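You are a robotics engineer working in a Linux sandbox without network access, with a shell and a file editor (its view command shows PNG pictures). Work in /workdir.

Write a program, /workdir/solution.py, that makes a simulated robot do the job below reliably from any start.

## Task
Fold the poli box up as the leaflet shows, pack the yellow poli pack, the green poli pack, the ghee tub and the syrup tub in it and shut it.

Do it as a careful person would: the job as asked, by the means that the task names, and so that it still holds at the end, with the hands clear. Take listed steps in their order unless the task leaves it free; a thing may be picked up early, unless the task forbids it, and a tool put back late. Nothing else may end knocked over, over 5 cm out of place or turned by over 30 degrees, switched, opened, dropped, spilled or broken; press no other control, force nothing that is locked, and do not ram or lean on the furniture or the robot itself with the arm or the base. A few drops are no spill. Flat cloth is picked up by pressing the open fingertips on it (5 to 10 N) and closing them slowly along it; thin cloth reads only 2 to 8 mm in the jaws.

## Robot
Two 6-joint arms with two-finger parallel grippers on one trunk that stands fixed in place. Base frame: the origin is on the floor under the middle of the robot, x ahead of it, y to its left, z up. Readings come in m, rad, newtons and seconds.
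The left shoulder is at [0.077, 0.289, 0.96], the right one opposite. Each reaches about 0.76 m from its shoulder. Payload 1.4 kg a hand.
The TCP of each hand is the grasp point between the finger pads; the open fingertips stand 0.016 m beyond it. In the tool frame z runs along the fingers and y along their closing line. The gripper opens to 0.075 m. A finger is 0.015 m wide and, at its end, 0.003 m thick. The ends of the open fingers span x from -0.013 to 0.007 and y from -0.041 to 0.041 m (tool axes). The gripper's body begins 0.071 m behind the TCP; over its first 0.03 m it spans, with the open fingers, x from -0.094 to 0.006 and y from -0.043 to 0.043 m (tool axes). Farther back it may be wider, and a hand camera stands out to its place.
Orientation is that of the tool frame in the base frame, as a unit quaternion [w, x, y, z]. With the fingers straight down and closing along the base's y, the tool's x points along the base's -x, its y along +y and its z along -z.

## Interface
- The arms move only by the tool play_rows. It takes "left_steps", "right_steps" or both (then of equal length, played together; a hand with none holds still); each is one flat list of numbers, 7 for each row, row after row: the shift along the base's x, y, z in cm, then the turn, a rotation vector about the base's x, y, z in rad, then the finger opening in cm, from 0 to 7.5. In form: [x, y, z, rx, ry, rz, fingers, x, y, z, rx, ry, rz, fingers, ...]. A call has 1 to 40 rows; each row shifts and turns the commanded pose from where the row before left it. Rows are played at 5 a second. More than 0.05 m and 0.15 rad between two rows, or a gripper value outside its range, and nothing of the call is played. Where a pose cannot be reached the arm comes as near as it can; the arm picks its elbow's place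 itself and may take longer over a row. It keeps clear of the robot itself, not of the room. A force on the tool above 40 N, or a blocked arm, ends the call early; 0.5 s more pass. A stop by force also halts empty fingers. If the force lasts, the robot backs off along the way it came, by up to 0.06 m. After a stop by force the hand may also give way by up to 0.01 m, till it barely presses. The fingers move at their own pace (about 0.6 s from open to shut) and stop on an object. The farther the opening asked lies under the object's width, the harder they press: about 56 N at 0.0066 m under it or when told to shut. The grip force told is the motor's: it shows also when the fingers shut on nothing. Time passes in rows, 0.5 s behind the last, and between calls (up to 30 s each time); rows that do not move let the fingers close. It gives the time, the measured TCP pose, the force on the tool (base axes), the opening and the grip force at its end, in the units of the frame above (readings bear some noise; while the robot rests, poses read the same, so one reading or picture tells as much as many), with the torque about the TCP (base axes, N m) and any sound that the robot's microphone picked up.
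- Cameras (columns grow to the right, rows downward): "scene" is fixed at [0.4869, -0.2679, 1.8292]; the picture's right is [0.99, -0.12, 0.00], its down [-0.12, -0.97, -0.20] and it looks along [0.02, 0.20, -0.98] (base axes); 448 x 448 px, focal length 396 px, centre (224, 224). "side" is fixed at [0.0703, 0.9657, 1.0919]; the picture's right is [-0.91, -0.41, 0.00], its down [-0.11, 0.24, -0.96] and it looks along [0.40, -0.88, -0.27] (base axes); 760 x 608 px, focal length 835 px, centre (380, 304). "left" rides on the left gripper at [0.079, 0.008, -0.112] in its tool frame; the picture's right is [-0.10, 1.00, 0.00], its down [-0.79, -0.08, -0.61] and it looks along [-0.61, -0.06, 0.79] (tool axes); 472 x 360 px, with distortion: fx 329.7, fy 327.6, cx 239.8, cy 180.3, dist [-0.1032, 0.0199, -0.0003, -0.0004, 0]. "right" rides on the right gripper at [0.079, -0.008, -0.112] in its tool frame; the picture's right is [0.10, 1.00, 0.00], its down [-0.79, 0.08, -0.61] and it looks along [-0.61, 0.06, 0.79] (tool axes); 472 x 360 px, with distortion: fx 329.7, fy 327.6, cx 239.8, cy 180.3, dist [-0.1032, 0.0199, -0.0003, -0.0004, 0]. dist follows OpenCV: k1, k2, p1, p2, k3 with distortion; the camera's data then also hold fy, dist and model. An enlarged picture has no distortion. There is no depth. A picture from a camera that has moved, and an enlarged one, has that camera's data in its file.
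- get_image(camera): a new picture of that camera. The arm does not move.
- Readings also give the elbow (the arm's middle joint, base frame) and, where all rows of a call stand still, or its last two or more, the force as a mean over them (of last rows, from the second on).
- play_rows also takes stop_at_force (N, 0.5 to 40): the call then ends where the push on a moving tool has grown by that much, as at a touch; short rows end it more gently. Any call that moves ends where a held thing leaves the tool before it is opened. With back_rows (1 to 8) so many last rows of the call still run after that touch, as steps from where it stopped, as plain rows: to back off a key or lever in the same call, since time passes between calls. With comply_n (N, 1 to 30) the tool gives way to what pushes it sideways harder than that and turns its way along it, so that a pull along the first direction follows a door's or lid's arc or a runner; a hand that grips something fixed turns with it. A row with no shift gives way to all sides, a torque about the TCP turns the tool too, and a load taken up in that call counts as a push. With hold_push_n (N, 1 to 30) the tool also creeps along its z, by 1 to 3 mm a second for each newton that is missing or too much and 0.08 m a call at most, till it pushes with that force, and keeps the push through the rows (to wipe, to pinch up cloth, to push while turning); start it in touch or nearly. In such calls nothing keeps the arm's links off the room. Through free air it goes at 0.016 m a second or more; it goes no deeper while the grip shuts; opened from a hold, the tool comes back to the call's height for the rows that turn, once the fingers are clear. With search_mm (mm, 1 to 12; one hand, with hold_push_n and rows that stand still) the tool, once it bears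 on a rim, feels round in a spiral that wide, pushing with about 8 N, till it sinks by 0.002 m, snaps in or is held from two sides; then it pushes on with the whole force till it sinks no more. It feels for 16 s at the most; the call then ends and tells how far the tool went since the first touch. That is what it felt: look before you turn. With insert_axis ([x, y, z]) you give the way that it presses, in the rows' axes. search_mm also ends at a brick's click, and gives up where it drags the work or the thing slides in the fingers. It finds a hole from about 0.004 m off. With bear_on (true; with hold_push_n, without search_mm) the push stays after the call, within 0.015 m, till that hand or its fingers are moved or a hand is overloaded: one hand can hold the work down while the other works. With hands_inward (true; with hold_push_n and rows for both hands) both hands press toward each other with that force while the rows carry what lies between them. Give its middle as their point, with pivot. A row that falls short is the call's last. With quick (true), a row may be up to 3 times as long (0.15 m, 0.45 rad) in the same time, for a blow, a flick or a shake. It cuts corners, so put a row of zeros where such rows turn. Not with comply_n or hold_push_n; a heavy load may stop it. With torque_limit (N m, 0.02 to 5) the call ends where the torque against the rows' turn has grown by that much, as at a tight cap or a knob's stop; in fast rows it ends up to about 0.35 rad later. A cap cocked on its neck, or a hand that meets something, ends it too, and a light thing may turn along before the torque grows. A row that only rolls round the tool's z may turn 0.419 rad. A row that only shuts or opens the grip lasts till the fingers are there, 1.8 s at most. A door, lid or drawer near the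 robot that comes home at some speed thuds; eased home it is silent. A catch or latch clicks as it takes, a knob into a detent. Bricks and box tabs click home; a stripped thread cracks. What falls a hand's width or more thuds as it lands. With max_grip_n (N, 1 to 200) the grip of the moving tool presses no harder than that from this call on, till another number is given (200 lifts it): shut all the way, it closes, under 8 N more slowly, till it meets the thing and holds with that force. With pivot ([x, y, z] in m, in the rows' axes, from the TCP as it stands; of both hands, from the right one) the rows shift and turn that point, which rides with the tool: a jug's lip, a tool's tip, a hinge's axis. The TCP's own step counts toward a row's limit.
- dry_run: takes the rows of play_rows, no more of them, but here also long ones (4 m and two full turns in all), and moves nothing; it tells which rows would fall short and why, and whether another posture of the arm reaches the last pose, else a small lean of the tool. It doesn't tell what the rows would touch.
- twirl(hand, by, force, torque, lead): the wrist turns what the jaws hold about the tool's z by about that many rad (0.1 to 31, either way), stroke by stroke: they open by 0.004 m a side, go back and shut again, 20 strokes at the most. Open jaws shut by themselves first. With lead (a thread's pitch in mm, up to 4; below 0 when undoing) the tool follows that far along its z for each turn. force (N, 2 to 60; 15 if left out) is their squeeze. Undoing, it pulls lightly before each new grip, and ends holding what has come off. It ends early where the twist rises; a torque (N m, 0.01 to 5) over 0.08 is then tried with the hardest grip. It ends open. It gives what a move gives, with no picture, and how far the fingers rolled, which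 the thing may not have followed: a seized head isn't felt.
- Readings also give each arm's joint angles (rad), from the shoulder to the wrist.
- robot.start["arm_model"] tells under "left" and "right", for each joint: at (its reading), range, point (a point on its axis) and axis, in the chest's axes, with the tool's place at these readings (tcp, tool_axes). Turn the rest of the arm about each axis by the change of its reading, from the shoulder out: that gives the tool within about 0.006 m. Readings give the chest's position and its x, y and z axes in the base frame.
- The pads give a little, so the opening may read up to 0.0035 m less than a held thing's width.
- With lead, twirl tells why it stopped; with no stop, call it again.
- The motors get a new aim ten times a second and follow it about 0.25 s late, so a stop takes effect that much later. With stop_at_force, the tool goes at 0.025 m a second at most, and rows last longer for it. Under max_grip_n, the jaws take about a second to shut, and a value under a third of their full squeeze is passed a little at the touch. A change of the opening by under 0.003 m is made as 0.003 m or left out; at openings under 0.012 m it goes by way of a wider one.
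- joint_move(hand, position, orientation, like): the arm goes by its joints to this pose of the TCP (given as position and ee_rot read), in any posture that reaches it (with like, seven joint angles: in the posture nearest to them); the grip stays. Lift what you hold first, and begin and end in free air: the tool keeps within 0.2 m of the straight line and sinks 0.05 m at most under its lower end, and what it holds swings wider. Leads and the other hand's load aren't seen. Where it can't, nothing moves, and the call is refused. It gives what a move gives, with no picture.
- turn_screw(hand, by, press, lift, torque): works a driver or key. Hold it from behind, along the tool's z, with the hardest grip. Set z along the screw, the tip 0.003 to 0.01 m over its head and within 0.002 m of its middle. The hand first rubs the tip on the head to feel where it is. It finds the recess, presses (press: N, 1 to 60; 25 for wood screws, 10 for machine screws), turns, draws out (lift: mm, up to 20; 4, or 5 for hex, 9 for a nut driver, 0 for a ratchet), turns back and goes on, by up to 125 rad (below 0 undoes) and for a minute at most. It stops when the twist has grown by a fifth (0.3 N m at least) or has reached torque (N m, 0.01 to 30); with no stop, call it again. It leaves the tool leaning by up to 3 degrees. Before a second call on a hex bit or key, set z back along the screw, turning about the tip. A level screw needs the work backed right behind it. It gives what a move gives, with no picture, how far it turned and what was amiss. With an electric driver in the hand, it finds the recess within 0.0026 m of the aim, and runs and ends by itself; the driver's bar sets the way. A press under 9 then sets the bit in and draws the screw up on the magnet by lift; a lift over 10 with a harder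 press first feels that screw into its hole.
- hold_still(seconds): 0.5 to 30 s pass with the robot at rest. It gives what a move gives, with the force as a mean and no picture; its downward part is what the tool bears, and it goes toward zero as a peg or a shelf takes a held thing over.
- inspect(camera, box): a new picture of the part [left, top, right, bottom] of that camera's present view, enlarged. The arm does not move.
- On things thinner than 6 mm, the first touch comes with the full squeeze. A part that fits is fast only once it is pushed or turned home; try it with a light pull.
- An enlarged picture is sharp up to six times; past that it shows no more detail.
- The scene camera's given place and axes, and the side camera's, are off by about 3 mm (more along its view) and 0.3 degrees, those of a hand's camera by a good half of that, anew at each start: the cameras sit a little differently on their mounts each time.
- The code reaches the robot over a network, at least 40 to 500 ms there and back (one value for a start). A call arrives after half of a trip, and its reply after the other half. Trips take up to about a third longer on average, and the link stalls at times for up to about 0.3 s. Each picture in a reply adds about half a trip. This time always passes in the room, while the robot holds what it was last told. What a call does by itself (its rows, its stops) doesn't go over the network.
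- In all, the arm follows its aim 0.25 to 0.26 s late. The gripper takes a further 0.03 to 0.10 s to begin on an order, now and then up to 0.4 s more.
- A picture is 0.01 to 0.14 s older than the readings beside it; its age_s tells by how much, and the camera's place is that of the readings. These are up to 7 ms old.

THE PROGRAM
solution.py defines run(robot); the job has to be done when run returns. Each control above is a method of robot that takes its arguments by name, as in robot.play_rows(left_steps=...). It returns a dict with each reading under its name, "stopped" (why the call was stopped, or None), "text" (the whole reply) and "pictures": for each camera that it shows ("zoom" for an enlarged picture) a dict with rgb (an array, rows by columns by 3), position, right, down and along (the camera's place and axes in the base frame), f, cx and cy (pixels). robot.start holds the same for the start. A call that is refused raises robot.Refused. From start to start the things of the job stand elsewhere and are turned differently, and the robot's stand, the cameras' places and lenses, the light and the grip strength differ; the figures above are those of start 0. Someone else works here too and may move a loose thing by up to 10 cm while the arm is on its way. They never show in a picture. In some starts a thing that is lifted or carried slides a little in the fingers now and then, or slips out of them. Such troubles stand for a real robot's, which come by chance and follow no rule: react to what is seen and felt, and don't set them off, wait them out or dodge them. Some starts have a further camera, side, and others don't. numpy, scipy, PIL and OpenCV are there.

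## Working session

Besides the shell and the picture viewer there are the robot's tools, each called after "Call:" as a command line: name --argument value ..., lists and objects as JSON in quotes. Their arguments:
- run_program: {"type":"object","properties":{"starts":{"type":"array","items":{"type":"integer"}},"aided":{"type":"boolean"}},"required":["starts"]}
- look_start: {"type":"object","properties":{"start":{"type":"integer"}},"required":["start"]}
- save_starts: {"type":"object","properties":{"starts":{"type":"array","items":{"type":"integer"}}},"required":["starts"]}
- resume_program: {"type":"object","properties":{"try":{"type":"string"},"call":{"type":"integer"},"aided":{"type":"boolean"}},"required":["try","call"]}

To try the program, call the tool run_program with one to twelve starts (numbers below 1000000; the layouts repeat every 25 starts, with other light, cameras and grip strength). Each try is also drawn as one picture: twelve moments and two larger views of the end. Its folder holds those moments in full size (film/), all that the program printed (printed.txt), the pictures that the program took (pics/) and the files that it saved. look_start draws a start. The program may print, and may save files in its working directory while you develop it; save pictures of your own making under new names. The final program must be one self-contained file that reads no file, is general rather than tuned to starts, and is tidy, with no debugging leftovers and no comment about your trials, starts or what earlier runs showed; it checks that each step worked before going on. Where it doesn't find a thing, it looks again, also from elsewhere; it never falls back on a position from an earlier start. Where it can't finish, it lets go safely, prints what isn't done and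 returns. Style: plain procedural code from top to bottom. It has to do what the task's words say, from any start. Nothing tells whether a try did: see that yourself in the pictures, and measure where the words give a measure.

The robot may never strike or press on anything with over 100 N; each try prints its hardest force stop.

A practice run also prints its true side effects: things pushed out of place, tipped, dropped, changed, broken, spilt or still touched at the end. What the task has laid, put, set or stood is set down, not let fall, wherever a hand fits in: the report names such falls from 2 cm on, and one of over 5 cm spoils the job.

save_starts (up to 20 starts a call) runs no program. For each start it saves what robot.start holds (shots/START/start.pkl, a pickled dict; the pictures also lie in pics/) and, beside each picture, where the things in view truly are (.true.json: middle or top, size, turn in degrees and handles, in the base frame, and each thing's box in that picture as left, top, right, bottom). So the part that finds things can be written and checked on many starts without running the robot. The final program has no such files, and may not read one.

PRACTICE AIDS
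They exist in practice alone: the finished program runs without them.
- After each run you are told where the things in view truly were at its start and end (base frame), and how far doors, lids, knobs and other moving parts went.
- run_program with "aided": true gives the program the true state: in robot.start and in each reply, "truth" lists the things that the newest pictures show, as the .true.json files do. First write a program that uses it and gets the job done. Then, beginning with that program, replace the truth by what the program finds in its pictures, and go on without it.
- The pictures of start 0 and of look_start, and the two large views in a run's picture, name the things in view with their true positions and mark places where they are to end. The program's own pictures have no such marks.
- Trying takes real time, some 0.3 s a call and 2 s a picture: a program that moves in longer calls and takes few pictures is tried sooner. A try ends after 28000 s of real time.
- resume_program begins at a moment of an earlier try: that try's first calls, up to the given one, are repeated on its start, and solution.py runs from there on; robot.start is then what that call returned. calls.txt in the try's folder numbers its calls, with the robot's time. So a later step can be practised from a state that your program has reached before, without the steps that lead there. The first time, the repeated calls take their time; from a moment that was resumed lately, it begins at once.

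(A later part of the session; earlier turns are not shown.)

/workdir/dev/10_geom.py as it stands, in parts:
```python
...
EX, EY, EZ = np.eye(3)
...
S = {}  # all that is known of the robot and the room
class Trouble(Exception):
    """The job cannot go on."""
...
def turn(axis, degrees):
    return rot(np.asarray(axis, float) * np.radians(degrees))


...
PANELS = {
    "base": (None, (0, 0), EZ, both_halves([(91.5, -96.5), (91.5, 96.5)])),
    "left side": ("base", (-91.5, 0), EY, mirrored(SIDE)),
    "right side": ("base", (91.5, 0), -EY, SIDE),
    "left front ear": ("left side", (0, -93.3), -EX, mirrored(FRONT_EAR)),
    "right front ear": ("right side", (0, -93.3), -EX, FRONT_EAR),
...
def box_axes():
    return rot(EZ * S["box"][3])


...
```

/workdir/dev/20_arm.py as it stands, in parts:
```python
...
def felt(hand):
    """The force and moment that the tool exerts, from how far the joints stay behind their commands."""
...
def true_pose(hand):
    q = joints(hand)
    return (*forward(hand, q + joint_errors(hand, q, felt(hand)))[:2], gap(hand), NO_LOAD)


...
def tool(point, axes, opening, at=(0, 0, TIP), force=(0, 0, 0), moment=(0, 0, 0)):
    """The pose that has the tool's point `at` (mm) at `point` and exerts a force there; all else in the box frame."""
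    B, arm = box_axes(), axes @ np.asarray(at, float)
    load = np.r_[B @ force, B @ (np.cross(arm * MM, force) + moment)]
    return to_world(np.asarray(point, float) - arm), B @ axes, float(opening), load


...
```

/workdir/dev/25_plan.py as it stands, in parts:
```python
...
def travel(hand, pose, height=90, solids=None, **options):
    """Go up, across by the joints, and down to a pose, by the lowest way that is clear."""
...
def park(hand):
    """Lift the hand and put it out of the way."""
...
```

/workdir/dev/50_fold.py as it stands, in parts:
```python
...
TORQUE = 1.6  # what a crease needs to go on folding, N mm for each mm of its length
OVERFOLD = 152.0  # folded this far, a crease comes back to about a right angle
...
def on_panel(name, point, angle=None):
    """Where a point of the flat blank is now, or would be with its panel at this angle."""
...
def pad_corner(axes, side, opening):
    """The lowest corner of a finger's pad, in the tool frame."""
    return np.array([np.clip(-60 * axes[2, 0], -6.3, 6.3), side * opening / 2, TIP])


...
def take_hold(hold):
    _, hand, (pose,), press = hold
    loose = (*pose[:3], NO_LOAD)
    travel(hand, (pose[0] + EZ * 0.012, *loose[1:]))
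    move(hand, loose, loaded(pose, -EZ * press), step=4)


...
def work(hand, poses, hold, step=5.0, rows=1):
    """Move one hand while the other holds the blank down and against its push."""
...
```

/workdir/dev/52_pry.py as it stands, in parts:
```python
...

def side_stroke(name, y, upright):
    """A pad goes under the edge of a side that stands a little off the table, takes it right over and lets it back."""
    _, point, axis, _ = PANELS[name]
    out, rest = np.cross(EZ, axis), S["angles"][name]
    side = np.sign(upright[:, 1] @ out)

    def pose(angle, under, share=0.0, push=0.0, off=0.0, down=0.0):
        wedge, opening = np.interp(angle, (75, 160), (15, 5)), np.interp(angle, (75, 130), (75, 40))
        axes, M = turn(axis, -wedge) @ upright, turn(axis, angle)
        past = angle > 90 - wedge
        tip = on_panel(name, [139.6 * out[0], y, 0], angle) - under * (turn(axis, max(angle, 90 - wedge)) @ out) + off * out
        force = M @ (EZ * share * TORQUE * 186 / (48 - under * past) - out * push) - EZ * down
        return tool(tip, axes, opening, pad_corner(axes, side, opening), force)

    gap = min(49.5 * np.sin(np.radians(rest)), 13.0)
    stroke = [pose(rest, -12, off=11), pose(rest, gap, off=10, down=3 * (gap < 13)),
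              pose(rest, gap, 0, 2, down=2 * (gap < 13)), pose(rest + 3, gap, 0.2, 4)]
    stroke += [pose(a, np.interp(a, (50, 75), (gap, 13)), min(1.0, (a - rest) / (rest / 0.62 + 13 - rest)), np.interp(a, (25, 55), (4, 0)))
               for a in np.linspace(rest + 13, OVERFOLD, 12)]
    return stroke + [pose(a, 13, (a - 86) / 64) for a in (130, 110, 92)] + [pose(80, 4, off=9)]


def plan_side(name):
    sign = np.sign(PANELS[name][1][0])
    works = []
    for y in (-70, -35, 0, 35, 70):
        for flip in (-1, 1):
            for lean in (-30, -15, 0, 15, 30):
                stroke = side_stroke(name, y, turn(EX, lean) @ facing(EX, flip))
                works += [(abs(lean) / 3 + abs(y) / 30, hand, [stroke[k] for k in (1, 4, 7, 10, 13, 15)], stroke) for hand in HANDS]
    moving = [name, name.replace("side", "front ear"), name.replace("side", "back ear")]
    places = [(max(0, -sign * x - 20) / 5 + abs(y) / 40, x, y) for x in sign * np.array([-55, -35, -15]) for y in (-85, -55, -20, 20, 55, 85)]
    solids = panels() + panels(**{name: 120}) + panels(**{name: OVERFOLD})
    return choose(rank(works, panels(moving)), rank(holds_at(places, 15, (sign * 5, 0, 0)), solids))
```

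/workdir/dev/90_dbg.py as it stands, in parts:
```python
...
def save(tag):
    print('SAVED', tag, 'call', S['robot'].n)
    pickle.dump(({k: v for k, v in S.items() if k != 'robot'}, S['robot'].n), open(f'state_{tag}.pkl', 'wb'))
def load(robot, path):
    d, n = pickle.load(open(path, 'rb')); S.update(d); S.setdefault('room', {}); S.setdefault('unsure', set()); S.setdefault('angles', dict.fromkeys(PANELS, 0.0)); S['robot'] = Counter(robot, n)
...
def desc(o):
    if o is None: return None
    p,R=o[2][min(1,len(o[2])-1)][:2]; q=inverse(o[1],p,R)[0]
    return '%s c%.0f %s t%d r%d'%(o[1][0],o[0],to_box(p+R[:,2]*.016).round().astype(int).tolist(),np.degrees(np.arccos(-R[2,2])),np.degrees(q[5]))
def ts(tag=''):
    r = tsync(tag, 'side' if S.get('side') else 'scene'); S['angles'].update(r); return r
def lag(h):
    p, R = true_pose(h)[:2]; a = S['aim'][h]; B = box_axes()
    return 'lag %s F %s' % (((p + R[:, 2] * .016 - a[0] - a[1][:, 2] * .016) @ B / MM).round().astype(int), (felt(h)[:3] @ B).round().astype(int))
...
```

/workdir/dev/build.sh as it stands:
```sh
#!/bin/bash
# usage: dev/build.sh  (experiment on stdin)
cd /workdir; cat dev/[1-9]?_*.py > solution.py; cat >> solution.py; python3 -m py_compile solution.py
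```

```bash
cd /workdir; cat dev/30_see.py dev/40_cal.py; cat tmp/env.py; cat tmp/t2.py; ls start0 start0/pics; ls runs | tail -5
```

```text
# ---------------------------------------------------------------- pictures

def camera_of(picture):
    cam = dict(picture)
    cam["position"] = np.array(picture["position"], float)
    cam["axes"] = Rotation.from_matrix(np.array([picture[k] for k in ("right", "down", "along")], float).T).as_matrix()
    return cam


def moved(cam, M, t):
    return dict(cam, position=M @ cam["position"] + t, axes=M @ cam["axes"])


def nudged(cam, v):
    """The camera shifted and turned by v, in its own axes."""
    return dict(cam, position=cam["position"] + cam["axes"] @ v[:3], axes=cam["axes"] @ rot(v[3:]))


def project(cam, points):
    """Pixel indices of points; those far outside the view land outside the picture."""
    d = (points - cam["position"]) @ cam["axes"]
    depth = np.maximum(d[..., 2], 0.005)
    x, y = d[..., 0] / depth, d[..., 1] / depth
    if cam.get("dist") is not None:
        r2 = np.minimum(x * x + y * y, 1.6)
        gain = 1 + cam["dist"][0] * r2 + cam["dist"][1] * r2 * r2
        x, y = x * gain, y * gain
    return np.stack([cam["f"] * x + cam["cx"] - 0.5, cam.get("fy", cam["f"]) * y + cam["cy"] - 0.5], -1)


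def sample(image, uv):
    return ndimage.map_coordinates(image, [uv[..., 1], uv[..., 0]], order=1)


def gripper_parts(opening):
    """Corners (tool frame, mm) of convex pieces that make up the gripper."""
    parts = []
    for s in (-1, 1):
        g = opening / 2
        parts.append([(x, s * (g + y), z) for x, y, z in (
            (-8, 0, 16), (6, 0, 16), (-8, 3, 16), (6, 3, 16), (-56, 0, -37), (-56, 16, -37),
            (8, 0, -71), (8, 26, -71), (-94, 0, -71), (-94, 26, -71), (-94, 0, -58), (-94, 26, -58))])
    parts.append([(x, y, z) for x in (-94, 8) for y in (-52, 52) for z in (-71, -100)])
    return [np.array(part, float) for part in parts]


def paint(mask, cam, corners):
    """Mark what a convex thing covers in a picture."""
    points = np.vstack([np.linspace(a, b, 4) for a in corners for b in corners])
    points = points[(points - cam["position"]) @ cam["axes"][:, 2] > 0.012]
    if len(points) > 2:
        hull = cv2.convexHull(np.clip(project(cam, points), -3000, 3000).astype(np.int32))
        cv2.fillConvexPoly(mask, hull, 1)


def hand_picture(hand):
    """A picture of a hand's camera, placed by the readings, with its own fingers masked."""
    cam = camera_of(S["robot"].get_image(camera=hand)["pictures"][hand])
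    p, R = read_pose(hand)
    mask = np.zeros(cam["rgb"].shape[:2], np.uint8)
    for part in gripper_parts(gap(hand)):
        paint(mask, cam, p + part * MM @ R.T)
    cam.update(hand=hand, q=joints(hand), tool=(p, R), hidden=cv2.dilate(mask, np.ones((15, 15))) > 0)
    return cam


def corrected(cam, cal=None):
    """A camera put where it truly is."""
    if "hand" in cam:
        cal = S["cal"][cam["hand"]] if cal is None else cal
        p0, R0 = cam["tool"]
        p1, R1 = forward(cam["hand"], cam["q"] + joint_errors(cam["hand"], cam["q"], cal=cal))[:2]
        return nudged(moved(cam, R1 @ R0.T, p1 - R1 @ R0.T @ p0), cal[12:])
    return nudged(cam, S["cal"]["scene"] if cal is None else cal)


def scene_picture(points=None):
    """A picture of the scene camera, enlarged to the given points."""
    if points is None:
        cam = camera_of(S["robot"].get_image(camera="scene")["pictures"]["scene"])
    else:
        uv = project(S["scene"], points)
        size = S["scene"]["rgb"].shape[0]
        half = int(np.clip((uv.max(0) - uv.min(0)).max() / 2 + 6, size / 12, size / 2))
        u, v = np.clip((uv.max(0) + uv.min(0)) / 2, half, size - half).astype(int).tolist()
        reply = S["robot"].inspect(camera="scene", box=[u - half, v - half, u + half, v + half])
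        cam = camera_of(reply["pictures"]["zoom"])
    cam["hidden"] = np.zeros(cam["rgb"].shape[:2], bool)
    return cam


def slopes(cam, blur=0.8):
    """The gradient of the logarithm of the blue channel, in which card stands out against wood."""
    gy, gx = np.gradient(ndimage.gaussian_filter(np.log(cam["rgb"][..., 2].astype(np.float32) + 20), blur))
    gx[cam["hidden"]] = gy[cam["hidden"]] = 0
    return gx, gy


PLAN = (0.0, -0.8, 0.003, 334, 534)  # the table plan: x and y of its corner, m a cell, cells along x and y


def plan_points(z):
    x, y = np.meshgrid(np.arange(PLAN[3]), np.arange(PLAN[4]), indexing="ij")
    return np.stack([PLAN[0] + x * PLAN[2], PLAN[1] + y * PLAN[2], np.full(x.shape, z)], -1)


def plan_view(cam, z):
    """The picture laid on the level plane at height z."""
    uv = project(cam, plan_points(z)).astype(np.float32)
    return cv2.remap(np.ascontiguousarray(cam["rgb"]), uv[..., 0], uv[..., 1], cv2.INTER_LINEAR).astype(np.float32)


def find_blank(cam, table):
    """Search the whole table for the flat blank's outline. Gives its pose and how well it fits."""
    view = plan_view(cam, table + CARD * MM)
    pale = ndimage.gaussian_filter(np.log((view[..., 2] + 8) / (view[..., 0] + 8)) + 0.4 * np.log(view[..., 1] + 8), 0.7)
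    dark = ndimage.binary_dilation(view.max(2) < 40, iterations=1)
    gx, gy = np.gradient(pale)
    weight = ~dark / np.sqrt(gx ** 2 + gy ** 2 + 0.04 ** 2)
    gx, gy = (np.pad(g * weight, 140).astype(np.float32) for g in (gx, gy))
    points, normals = flat_edges()
    best = (-1.0, None)
    for degrees in np.arange(-180, 180, 2.0):
        M = turn(EZ, degrees)
        cells, n = np.round(points @ M.T * MM / PLAN[2]).astype(int) + 140, normals @ M.T
        score = 0
        for g, k in ((gx, 0), (gy, 1)):
            kernel = np.zeros((281, 281), np.float32)
            np.add.at(kernel, (cells[:, 0], cells[:, 1]), -n[:, k])
            score = score + cv2.matchTemplate(g, kernel, cv2.TM_CCORR)
        i, j = np.unravel_index(score.argmax(), score.shape)
        if score[i, j] > best[0]:
            best = score[i, j], np.array([PLAN[0] + i * PLAN[2], PLAN[1] + j * PLAN[2], table, np.radians(degrees)])
    return best[1], best[0] / len(points)


# ---------------------------------------------------------------- calibration on the flat blank

def edge_normals(cam, points, normals):
    """Pixels of edge points, and the unit normals of the edges in the picture."""
    uv = project(cam, points)
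    out = project(cam, points + normals * MM) - uv
    tangent = project(cam, points + np.cross(normals, EZ) * MM) - uv
    across = np.c_[tangent[:, 1], -tangent[:, 0]]
    across *= np.sign((across * out).sum(1))[:, None] / (np.linalg.norm(across, axis=1)[:, None] + 1e-9)
    return uv, across


def fit_blank(cam, reach, doubt):
    """Turn and shift a camera till the flat blank's edges fall on those in its picture.

    Gives the camera, the information matrix of its pose and the number of edge points that were found.
    """
    points, normals = S["flat edges"]
    points, normals = to_world(points), normals @ box_axes().T
    d = (points - cam["position"]) @ cam["axes"]
    seen = (d[:, 2] > 0.03) & (np.linalg.norm(d, axis=1) < 1.5 * d[:, 2])
    points, normals = points[seen], normals[seen]
    gx, gy = slopes(cam)
    wide_x, wide_y = slopes(cam, 1.7)
    size = np.array(gx.shape[::-1])
    uv, across = edge_normals(cam, points, normals)
    centre, span = np.array([cam["cx"], cam["cy"]]), np.arange(-reach, reach + 1, 2)
    shifts = np.stack(np.meshgrid(span, span), -1).reshape(-1, 2)
    best = (-1e9, 0.0, (0, 0))
    for roll in np.radians(np.arange(-(reach // 6), reach // 6 + 1)) * ("hand" in cam):
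        px = np.round((uv - centre) @ rot(EZ * roll)[:2, :2].T + centre + shifts[:, None]).astype(int)
        inside = ((px >= 0) & (px < size)).all(-1)
        px[~inside] = 0
        fall = -(wide_x[px[..., 1], px[..., 0]] * across[:, 0] + wide_y[px[..., 1], px[..., 0]] * across[:, 1])
        score = (np.clip(fall, -0.02, 0.04) * inside).sum(1)
        best = max(best, (score.max(), roll, tuple(shifts[score.argmax()])))
    v = np.array([0, 0, 0, best[2][1] / cam["f"], -best[2][0] / cam["f"], -best[1]])
    prior = np.diag(np.asarray(doubt) ** -2.0)
    for width in (8, 6, 4, 3, 2, 2):
        uv, across = edge_normals(nudged(cam, v), points, normals)
        offsets = np.arange(-width, width + 0.1, 0.25)
        probe = uv[:, None] + offsets[:, None] * across[:, None]
        fall = -(sample(gx, probe) * across[:, :1] + sample(gy, probe) * across[:, 1:])
        peak = fall.argmax(1)
        found = (fall.max(1) > 0.025) & (peak > 0) & (peak < len(offsets) - 1)
        J = np.stack([((project(nudged(cam, v + e * 1e-4), points) - uv) * across).sum(1) / 1e-4 for e in np.eye(6)], 1)
        step = np.zeros(6)
        for _ in range(5):
            weight = found / (1 + ((offsets[peak] - J @ step) / (width / 4)) ** 2)
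            information = J.T @ (J * weight[:, None])
            step = np.linalg.solve(information + prior, J.T @ (weight * offsets[peak]) - prior @ v)
        v += step
    return nudged(cam, v), information, int((weight > 0.4).sum())


def in_box_frame(cam, box):
    R = rot(EZ * box[3])
    return R.T @ (cam["position"] - box[:3]), R.T @ cam["axes"]


def sight_blank(cam, reach):
    """Measure where a camera stands to the blank, and keep that for the calibration."""
    fitted, information, count = fit_blank(corrected(cam), reach, [0.01] * 3 + [0.06] * 3)
    if count < 50:
        return False
    slack = np.diag(np.array([0.0005] * 3 + [0.0018] * 3) ** 2) * ("hand" in cam)
    spread = np.linalg.inv(information + np.eye(6) * 1e-3) + slack
    bare = {k: cam[k] for k in ("position", "axes", "hand", "q", "tool") if k in cam}
    S["sights"].append((bare, in_box_frame(fitted, S["box"]), np.linalg.cholesky(np.linalg.inv(spread)).T))
    return True


def solve_calibration():
    """The errors of the arms and cameras and the blank's pose that explain all sights best."""
    slots = {"left": np.arange(18), "right": np.arange(18, 36), "scene": np.arange(36, 42)}
    guess = np.r_[ARM_GUESS, ARM_GUESS, np.zeros(6), S["box"][:2], TABLE, S["box"][3]]
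    doubt = np.r_[ARM_DOUBT, ARM_DOUBT, 0.003, 0.003, 0.006, [0.005] * 3, 0.1, 0.1, 0.002, 0.5]
    x = np.r_[S["cal"]["left"], S["cal"]["right"], S["cal"]["scene"], S["box"]]

    def miss(x, cam, seen, scale):
        p, R = in_box_frame(corrected(cam, x[slots[cam.get("hand", "scene")]]), x[42:])
        return scale @ np.r_[seen[1].T @ (p - seen[0]), rotvec(seen[1].T @ R)]

    for _ in range(3):
        A, b = np.diag(doubt ** -2.0), (guess - x) / doubt ** 2
        for sight in S["sights"]:
            r, J = miss(x, *sight), np.zeros((6, len(x)))
            for k in np.r_[slots[sight[0].get("hand", "scene")], 42:46]:
                J[:, k] = (miss(x + np.eye(len(x))[k] * 1e-5, *sight) - r) / 1e-5
            weight = 1 / (1 + r @ r / 60)
            A, b = A + weight * J.T @ J, b - weight * J.T @ r
        x = x + np.linalg.solve(A, b)
    S["cal"].update({name: x[index] for name, index in slots.items()})
    S["box"] = x[42:]
    return [float(np.linalg.norm(miss(x, *sight))) for sight in S["sights"]]


CAMERA = np.array([79.0, 0.0, -112.0])


def calibrate(hand, count):
    """Look at the blank from poses that differ in all joints."""
    rng, poses = np.random.default_rng(0), []
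    for _ in range(1500):
        target = to_world([rng.uniform(-90, 90), rng.uniform(-130, 60), 0])
        R = (turn(EZ, heading(hand, target)) @ turn(EY, rng.uniform(-50, 15)) @ turn(EX, rng.uniform(-35, 35))
             @ turn(EZ, rng.uniform(-90, 90)) @ DOWN)
        look = R @ unit([-0.4, 0, 0.9])
        eye = target - look * rng.uniform(0.21, 0.30)
        p = eye - R @ CAMERA * MM
        if look[2] > -0.7 or eye[0] < 0.23 or p[0] < 0.25 or p[2] < TABLE + 0.085:
            continue
        q, room = inverse(hand, p, R)
        if room > 0.05 and abs(q[5]) < 1.7 and abs(q[3]) < 1.4 and q[2] > 0.45 and assess(hand, [[(p, R, 75.0, NO_LOAD)]], [])[0] > 20:
            poses.append((q, p, R))
        if len(poses) == 50:
            break
    chosen = poses[:1]
    while len(chosen) < min(count, len(poses)):
        chosen.append(max(poses, key=lambda a: min(np.linalg.norm((a[0] - b[0]) * [2, 2, 1, 2, 2, 1]) for b in chosen)))
    for k, (q, p, R) in enumerate(sorted(chosen, key=lambda a: a[0][5])):
        travel(hand, (p, R, 75.0, NO_LOAD), 130 if k == 0 else 0)
        if sight_blank(hand_picture(hand), 36 if k < 2 else 18):
            misses = solve_calibration()
    print(hand, np.round(misses, 1))

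import pickle,sys,glob,json,time,os
os.chdir('/workdir'); sys.path.insert(0,'tmp')
for f in sorted(glob.glob('dev/[1-9]?_*.py')): exec(compile(open(f).read(),f,'exec'))
class Fake:
    def __init__(s,i): s.start=pickle.load(open(f'shots/{i}/start.pkl','rb'))
def things(i): return json.load(open(glob.glob(f'shots/{i}/pics/*scene.true.json')[0]))['things']
def true_box(i):
    b=[t for t in things(i) if t['name']=='poli box'][0]; return np.array([*b['centre'][:2],.74,np.radians(b['yaw'])])
exec(open('/workdir/tmp/env.py').read())
load(None,'/workdir/runs/020_start0/state_cal.pkl')
for n in ('right side','left side'): m,w,_=plan_pry(n); print(m,desc(w)); S['angles'][n]=10
for n in ('right side','left side'): t=time.time(); m,w,h=plan_side(n); print(m,desc(w),desc(h),time.time()-t); S['angles'][n]=86
for n in ('right front ear','left front ear','right back ear','left back ear'): m,w,h=plan_ear(n); print(m,desc(w),desc(h)); S['angles'][n]=88
m,w,h=plan_wall(); print(m,desc(w),desc(h))
start0:
pics

start0/pics:
000_left.json
000_left.png
000_right.json
000_right.png
000_scene.json
000_scene.png
000_side.json
000_side.png
044_start7
045_start7
046_start7
047_start0
048_start0
```

View /workdir/start0/pics/000_scene.png

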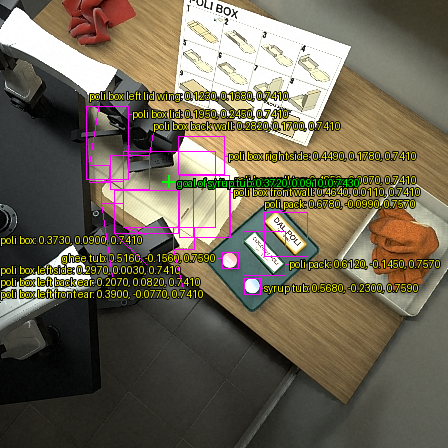

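View /workdir/start0/pics/000_side.png

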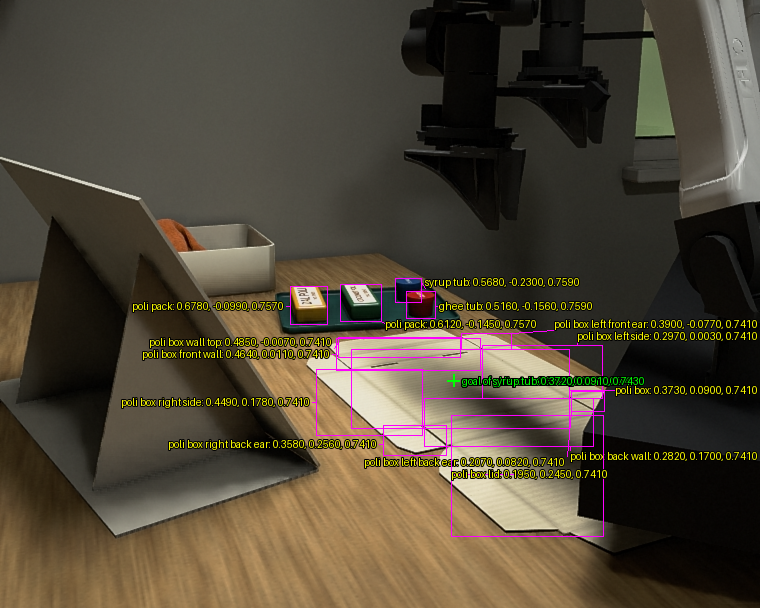

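```bash
cd /workdir; cat tmp/t_all.py; python3 tmp/t_all.py; cat tmp/mont.py
```

```text
import pickle,json,time,sys,glob
sys.path.insert(0,'tmp'); from mont import mont
for f in ('10_geom','20_arm','30_see'): exec(open(f'dev/{f}.py').read())
PLAN=(-0.05,-0.7,0.005,210,300)
ims=[]
for i in range(25):
    s=pickle.load(open(f'shots/{i}/start.pkl','rb'))
    v=plan_view(camera_of(s['pictures']['scene']),.743).astype(np.uint8)[:,:,::-1].copy()
    T=json.load(open(glob.glob(f'shots/{i}/pics/*scene.true.json')[0]))['things']
    b=[t for t in T if t['name']=='poli box'][0]; box=[*b['centre'][:2],.74,np.radians(b['yaw'])]
    px=lambda P:np.round((np.array(P)[:,:2]-PLAN[:2])/PLAN[2]).astype(np.int32)[:,::-1].copy()
    for n,(_,_,_,o) in PANELS.items(): cv2.polylines(v,[px(to_world(np.c_[o,np.zeros(len(o))],box))],True,(0,0,160))
    cv2.polylines(v,[px([[-.06,-.42],[.18,-.42],[.18,.42],[-.06,.42]])],True,(0,255,0))
    for y in(-.3,.3): cv2.circle(v,tuple(px([[.06,y]])[0].tolist()),int(.53/PLAN[2]),(200,200,0))
    v=v[::-1,::-1].copy(); cv2.putText(v,f"{i} {b['yaw']:.0f}",(5,20),0,.6,(0,255,255),2)
    ims.append(v)
mont(ims,5,w=300)
import sys,cv2,numpy as np
def mont(fs,cols,out='/workdir/tmp/a.png',w=None):
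    ims=[cv2.imread(f) if isinstance(f,str) else f for f in fs]
    w=w or min(760,1500//cols)
    ims=[cv2.resize(i,(w,int(i.shape[0]*w/i.shape[1])),interpolation=cv2.INTER_AREA) for i in ims]
    h=max(i.shape[0] for i in ims)
    ims=[np.pad(i,((0,h-i.shape[0]),(0,0),(0,0))) for i in ims]
    for i,f in zip(ims,fs):
        if isinstance(f,str): cv2.putText(i,f.split('/')[-1][:-4],(3,14),0,.5,(0,255,255))
    while len(ims)%cols: ims.append(ims[0]*0)
    im=np.vstack([np.hstack(ims[a:a+cols]) for a in range(0,len(ims),cols)])
    im=(255*(im/255.)**0.65).astype(np.uint8)
    cv2.imwrite(out,im)
if __name__=='__main__': mont(sys.argv[2:],int(sys.argv[1]))
```

View /workdir/tmp/a.png

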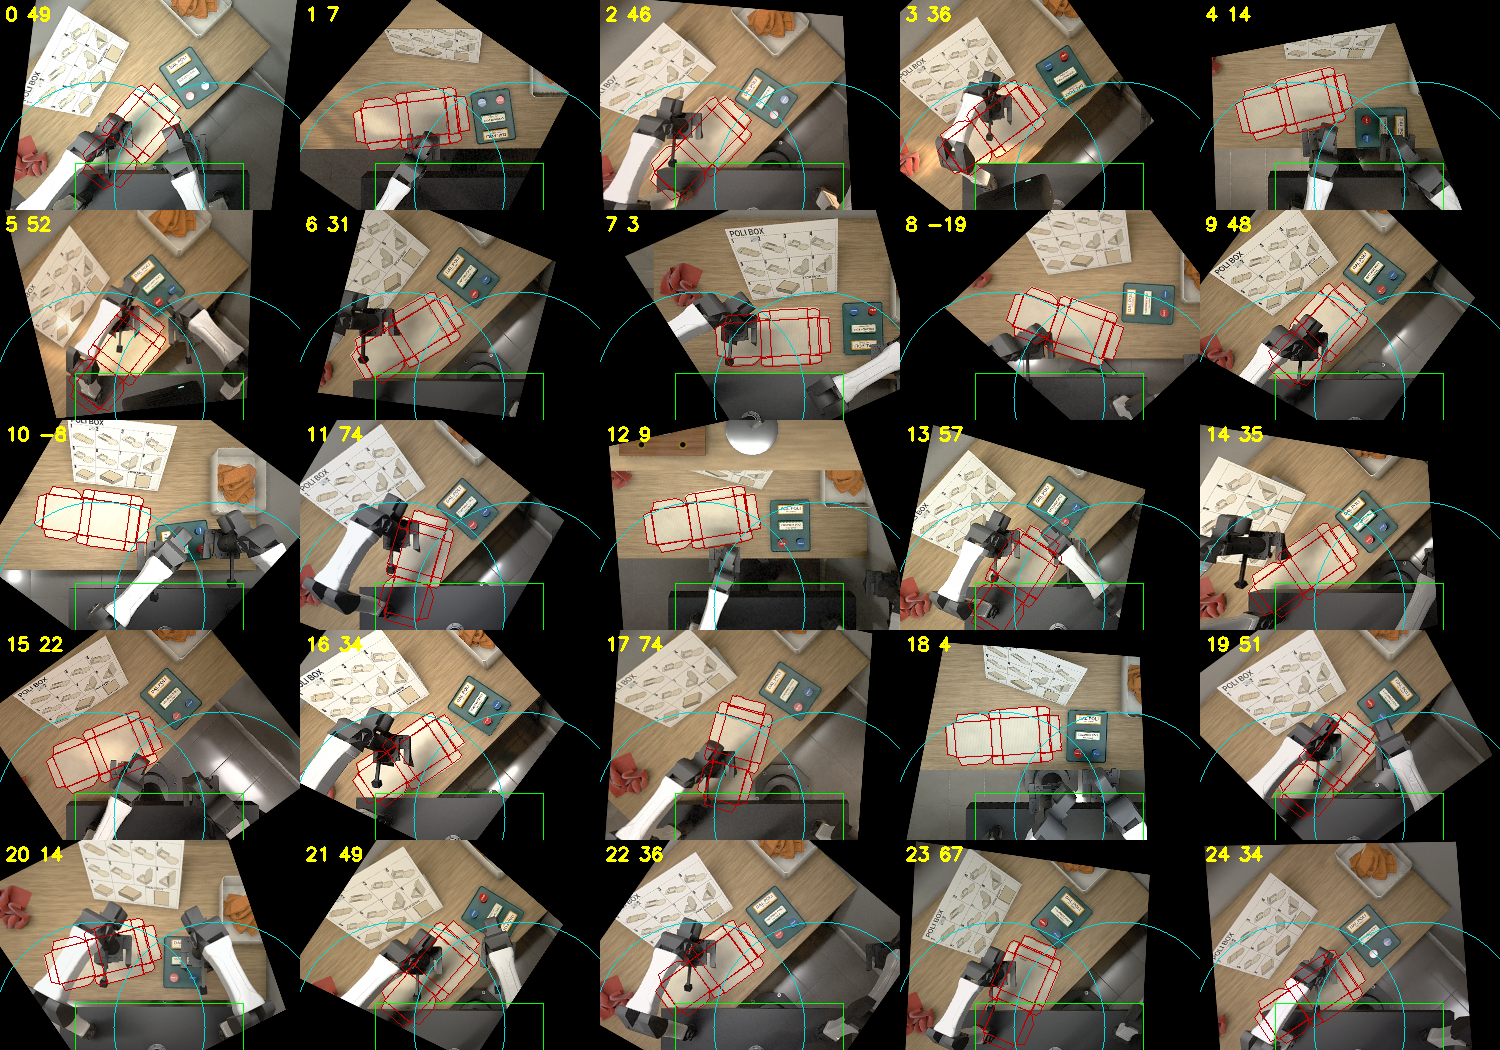

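```bash
cd /workdir
python3 - <<'E'
import re
s=open('dev/52_pry.py').read()
a=s.index('def side_stroke'); b=s.index('def plan_side')
s=s[:a]+'''def side_stroke(name, y, upright):
    """A pad goes under the edge of a side that stands off the table, takes it right over and lets it back."""
    _, point, axis, _ = PANELS[name]
    out, rest = np.cross(EZ, axis), S["angles"][name]
    side = np.sign(upright[:, 1] @ out)

    def pose(angle, under, share=0.0, push=0.0, off=0.0, down=0.0):
        wedge, opening = np.interp(angle, (35, 110), (15, -12)), np.interp(angle, (95, 140), (75, 30))
        axes, M = turn(axis, -wedge) @ upright, turn(axis, angle)
        past = np.clip((angle + wedge - 85) / 10, 0, 1)
        tip = on_panel(name, [139.6 * out[0], y, 0], angle) - under * (turn(axis, max(angle, 90 - wedge)) @ out) + off * out
        torque = share * TORQUE * 186 * np.interp(angle, (125, 145), (1, 1.45))
        return tool(tip, axes, opening, pad_corner(axes, side, opening), M @ (EZ * torque / (48 - under * past) - out * push) - EZ * down)

    gap = min(49.5 * np.sin(np.radians(rest)), 15.0)
    stroke = [pose(rest, -12, off=11), pose(rest, gap, off=10, down=3 * (gap < 15)),
              pose(rest, gap, 0, 2, down=2 * (gap < 15)), pose(rest + 3, gap, 0.2, 4 * (gap < 15))]
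    stroke += [pose(a, np.interp(a, (50, 85), (gap, 15)), min(1.0, (a - rest) / (rest / 0.62 + 13 - rest)), np.interp(a, (25, 55), (4, 2.5)))
               for a in np.linspace(rest + 13, OVERFOLD + 6, 12)]
    return stroke + [pose(a, 15, (a - 90) / 85, 1) for a in (135, 115, 95)] + [pose(85, 4, off=12)]


'''+s[b:]
open('dev/52_pry.py','w').write(s)
E
cat >> dev/90_dbg.py <<'E'
def steps(h, poses, hold, n=1, step=5.0):
    for k in range(0, len(poses), n):
        bad = work(h, poses[k:k + n], hold, step); p, R = true_pose(h)[:2]
        ts('  %d %s H %s' % (k, lag(h), (felt(hold[1])[:3] @ box_axes()).round().astype(int)))
        if bad: raise Trouble(bad)
E
cat > /tmp/e.py <<'E'
def run(robot):
    load(robot,'/workdir/runs/048_start0/state_pry.pkl')
    for name in ('left side','right side'):
        m, w, hold = plan_side(name); print(name, round(m), desc(w), desc(hold)); h = w[1]; stroke = w[3]
        take_hold(hold); travel(h, stroke[0], 60); work(h, stroke[:4], hold)
        steps(h, stroke[4:], hold)
        park(h); park(hold[1]); ts('rest'); save(name[0])
E
dev/build.sh < /tmp/e.py
```

```text
(no output)
```

Call:
resume_program --try "048_start0" --call 45 --aided true

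```text
start 0: the program ran to its end; ended at 295 s after 78 calls; force stops 0; side effects: none; picture: runs/049_start0/film.png
truly, at the start (base frame, m): poli box middle [0.373, 0.09, 0.741], turned 49.0 degrees; poli pack middle [0.678, -0.099, 0.757], turned -55.0 degrees; poli box inside top [0.372, 0.091, 0.743], turned 49.0 degrees; poli pack middle [0.612, -0.145, 0.757], turned -55.0 degrees; ghee tub middle [0.516, -0.156, 0.759], turned -55.0 degrees; syrup tub middle [0.568, -0.23, 0.759], turned -55.0 degrees; poli box back wall middle [0.282, 0.17, 0.741], turned to -0.0 degrees (shut 90.0, open 0.0); poli box left side middle [0.297, 0.003, 0.741], turned to 0.0 degrees (shut 90.0, open 0.0); poli box left back ear middle [0.207, 0.082, 0.741], turned to 0.0 degrees (shut 90.0, open 0.0); poli box right side middle [0.449, 0.178, 0.741], turned to 0.0 degrees (shut 90.0, open 0.0); poli box right back ear middle [0.358, 0.256, 0.741], turned to 0.0 degrees (shut 90.0, open 0.0); poli box front wall middle [0.464, 0.011, 0.741], turned to -0.0 degrees (shut 90.0, open 0.0); poli box left front ear middle [0.39, -0.077, 0.741], turned to -0.0 degrees (shut 90.0, open 0.0); poli box lid middle [0.195, 0.245, 0.741], turned to 0.0 degrees (shut 90.0, open 0.0); poli box wall top middle [0.485, -0.007, 0.741], turned to -0.0 degrees (shut 90.0, open 0.0); poli box left lid wing middle [0.123, 0.168, 0.741], turned to 0.0 degrees (shut 90.0, open 0.0)
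truly, at the end (base frame, m): poli box middle [0.36, 0.082, 0.742], turned 49.0 degrees; poli pack middle [0.678, -0.099, 0.757], turned -55.0 degrees; poli box inside top [0.359, 0.083, 0.743], turned 49.0 degrees; poli pack middle [0.612, -0.145, 0.757], turned -55.0 degrees; ghee tub middle [0.516, -0.156, 0.759], turned -55.0 degrees; syrup tub middle [0.568, -0.23, 0.759], turned -55.0 degrees; poli box right lid wing middle [0.25, 0.32, 0.742], turned to 0.0 degrees (shut 90.0, open 0.0); poli box right back ear middle [0.336, 0.235, 0.765], turned to -12.4 degrees (shut 90.0, open 0.0); poli box lid middle [0.183, 0.238, 0.741], turned to 0.0 degrees (shut 90.0, open 0.0); box leaflet middle [0.642, 0.335, 0.873], turned -29.0 degrees; poli box right side middle [0.422, 0.152, 0.766], turned to 85.9 degrees (shut 90.0, open 0.0); poli box back wall middle [0.27, 0.162, 0.742], turned to -0.0 degrees (shut 90.0, open 0.0); poli box lid flap middle [0.1, 0.312, 0.742], turned to 0.0 degrees (shut 90.0, open 0.0); red napkin middle [0.187, 0.652, 0.755], its own corners [[0.184, 0.608, 0.741], [0.102, 0.61, 0.747], [0.122, 0.673, 0.743], [0.32, 0.649, 0.741]], 33% lying open; poli box left front ear middle [0.383, -0.075, 0.765], turned to -18.5 degrees (shut 90.0, open 0.0); poli box left back ear middle [0.203, 0.081, 0.764], turned to -24.9 degrees (shut 90.0, open 0.0)
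truly, parts that move: poli box back wall turns from 90 (shut) to 0 (open) degrees: -0 at the start, -0 to 0.5 on the way, -0 at the end; poli box left side turns from 90 (shut) to 0 (open) degrees: 0 at the start, 0 to 152.7 on the way, 88.1 at the end; poli box left back ear turns from 90 (shut) to 0 (open) degrees: 0 at the start, -51.2 to 0 on the way, -24.9 at the end; poli box right side turns from 90 (shut) to 0 (open) degrees: 0 at the start, 0 to 147.4 on the way, 85.9 at the end; poli box right back ear turns from 90 (shut) to 0 (open) degrees: 0 at the start, -29.5 to 0.1 on the way, -12.4 at the end; poli box front wall turns from 90 (shut) to 0 (open) degrees: -0 at the start, -0 to 0.1 on the way, 0.1 at the end; poli box left front ear turns from 90 (shut) to 0 (open) degrees: -0 at the start, -47.5 to 0.1 on the way, -18.5 at the end; poli box lid turns from 90 (shut) to 0 (open) degrees: 0 at the start, -0.1 to 0 on the way, 0 at the end
26 -3  7] F [ 4 -1 -3] H [ -4   2 -13] #63 LS=125 RS=7 
  7 lag [26 -3  4] F [ 6  0 -5] H [ -5   1 -13] #65 LS=136 RS=7 LFE=-4 LBE=-4 
  8 lag [21 -2  3] F [15 -3 -7] H [ -3   1 -13] #67 LS=140 RS=7 LFE=-11 LBE=-11 
  9 lag [15 -2  4] F [11 -2 -9] H [ -2   0 -13] #69 LS=143 RS=7 LFE=-18 LBE=-18 
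  10 lag [12 -2  6] F [  3   1 -14] H [ -2   0 -13] #71 LS=148 RS=7 LFE=-31 LBE=-31 
  11 lag [11 -1  9] F [  4   0 -15] H [  0   0 -13] #73 LS=153 RS=7 LFE=-48 LBE=-51 
  12 lag [17 -2  1] F [ 4 -1 -5] H [ -1   0 -13] #75 LS=150 RS=7 LFE=-43 LBE=-44 
  13 lag [8 0 1] F [ 4 -1 -2] H [ -1   1 -13] #77 LS=125 RS=7 LFE=-23 LBE=-25 
  14 lag [ 0 -1 -6] F [ 3 -1  1] H [  1   0 -13] #79 LS=95 RS=7 LFE=-18 LBE=-25 
  15 lag [-1  0 -1] F [ 3 -1  0] H [  1   1 -13] #81 LS=89 RS=7 LFE=-18 LBE=-25 
rest #84 RS=7 LBE=-25 ('moved', [-3.0, 2.0, 0.0], 'tilt', 0)
SAVED l call 84
right side 21 l c10 [100, -5, 23] t33 r-22 r c9 [-35, -55, 7] t35 r35
  0 lag [-1  4 -1] F [-4 -2  2] H [  3  -1 -14] #90 RS=18 LS=88 LFE=-18 LBE=-25 
  1 lag [ 0  4 -2] F [-6  0  3] H [  4  -1 -14] #92 RS=28 LS=88 LFE=-18 LBE=-25 
  2 lag [ 1  3 -1] F [-7  0  2] H [  4  -1 -14] #94 RS=41 LS=88 LFE=-18 LBE=-25 
  3 lag [2 4 1] F [-8  0 -1] H [  6  -1 -14] #96 RS=52 LS=88 LFE=-18 LBE=-25 
  4 lag [5 3 2] F [-7 -2 -3] H [  6  -1 -14] #98 RS=61 LS=88 LFE=-18 LBE=-25 
  5 lag [1 1 3] F [-6 -1 -5] H [  5  -1 -14] #100 RS=84 LS=88 LFE=-18 LBE=-25 
  6 lag [-10   0   0] F [-4 -1 -5] H [  4  -1 -14] #102 RS=109 LS=88 LFE=-18 LBE=-25 
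  7 lag [-16   1  -4] F [-6  1 -5] H [  5  -1 -14] #104 RS=135 LS=88 LFE=-18 RBE=-1 RFE=-1 LBE=-25 
  8 lag [-12   1  -3] F [-4  1 -6] H [  3  -1 -14] #106 RS=137 LS=88 LFE=-18 RBE=-4 RFE=-4 LBE=-25 
  9 lag [-7  2 -1] F [ -4   0 -11] H [  3  -1 -14] #108 RS=139 LS=88 LFE=-18 RBE=-10 RFE=-10 LBE=-25 
  10 lag [-4  1  3] F [ -3  -3 -16] H [  4   0 -14] #110 RS=144 LS=88 LFE=-18 RBE=-20 RFE=-20 LBE=-25 
  11 lag [-1  1  6] F [  0  -5 -20] H [  1   0 -14] #112 RS=147 LS=88 LFE=-18 RBE=-30 RFE=-30 LBE=-25 
  12 lag [-6  2 -3] F [-3  2 -5] H [  1   0 -14] #114 RS=144 LS=88 LFE=-18 RBE=-24 RFE=-24 LBE=-25 
  13 lag [-4  3 -5] F [-2  3  0] H [  1  -1 -14] #116 RS=120 LS=88 LFE=-18 RBE=-12 RFE=-12 LBE=-25 
  14 lag [-2  6 -5] F [ 1 -1  0] H [  0   0 -14] #118 RS=96 LS=88 LFE=-18 RBE=-12 RFE=-12 LBE=-25 
  15 lag [0 0 0] F [0 0 0] H [ -1   0 -14] #120 RS=86 LS=88 LFE=-18 RFE=-12 RBE=-12 LBE=-25 
rest #123 RBE=-12 RS=86 LFE=-18 LBE=-25 ('moved', [-8.0, -10.0, -1.0], 'tilt', 0)
SAVED r call 123
```

```bash
cd /workdir; head -9 runs/049_start0/printed.txt; ls runs/049_start0/pics | tail -3; python3 tmp/mont.py 2 $(ls runs/049_start0/pics/*zoom*.png | tail -1) runs/049_start0/film/$(ls runs/049_start0/film | tail -1)
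```

```text
left side 42 r c10 [-103, 5, 24] t33 r72 l c10 [55, 20, 6] t21 r32
  0 lag [ 3 -2  4] F [5 1 3] H [ -3   2 -14] #51 LS=22 RS=7 
  1 lag [ 1 -2  0] F [7 0 4] H [ -4   2 -13] #53 LS=25 RS=7 ('moved', [0.0, 0.0, 0.0], 'tilt', 1)
  2 lag [ 4 -3  3] F [6 1 2] H [ -4   2 -14] #55 LS=44 RS=7 ('moved', [1.0, 1.0, 0.0], 'tilt', 1)
  3 lag [16 -3  8] F [ 6 -1  1] H [ -5   2 -13] #57 LS=73 RS=7 
  4 lag [17 -2 10] F [ 7 -1 -2] H [ -4   2 -13] #59 LS=87 RS=7 
  5 lag [21 -3 12] F [ 9 -1 -3] H [ -4   2 -13] #61 LS=105 RS=7 
  6 lag [26 -3  7] F [ 4 -1 -3] H [ -4   2 -13] #63 LS=125 RS=7 
  7 lag [26 -3  4] F [ 6  0 -5] H [ -5   1 -13] #65 LS=136 RS=7 LFE=-4 LBE=-4 
153_zoom.png
157_zoom.json
157_zoom.png
```

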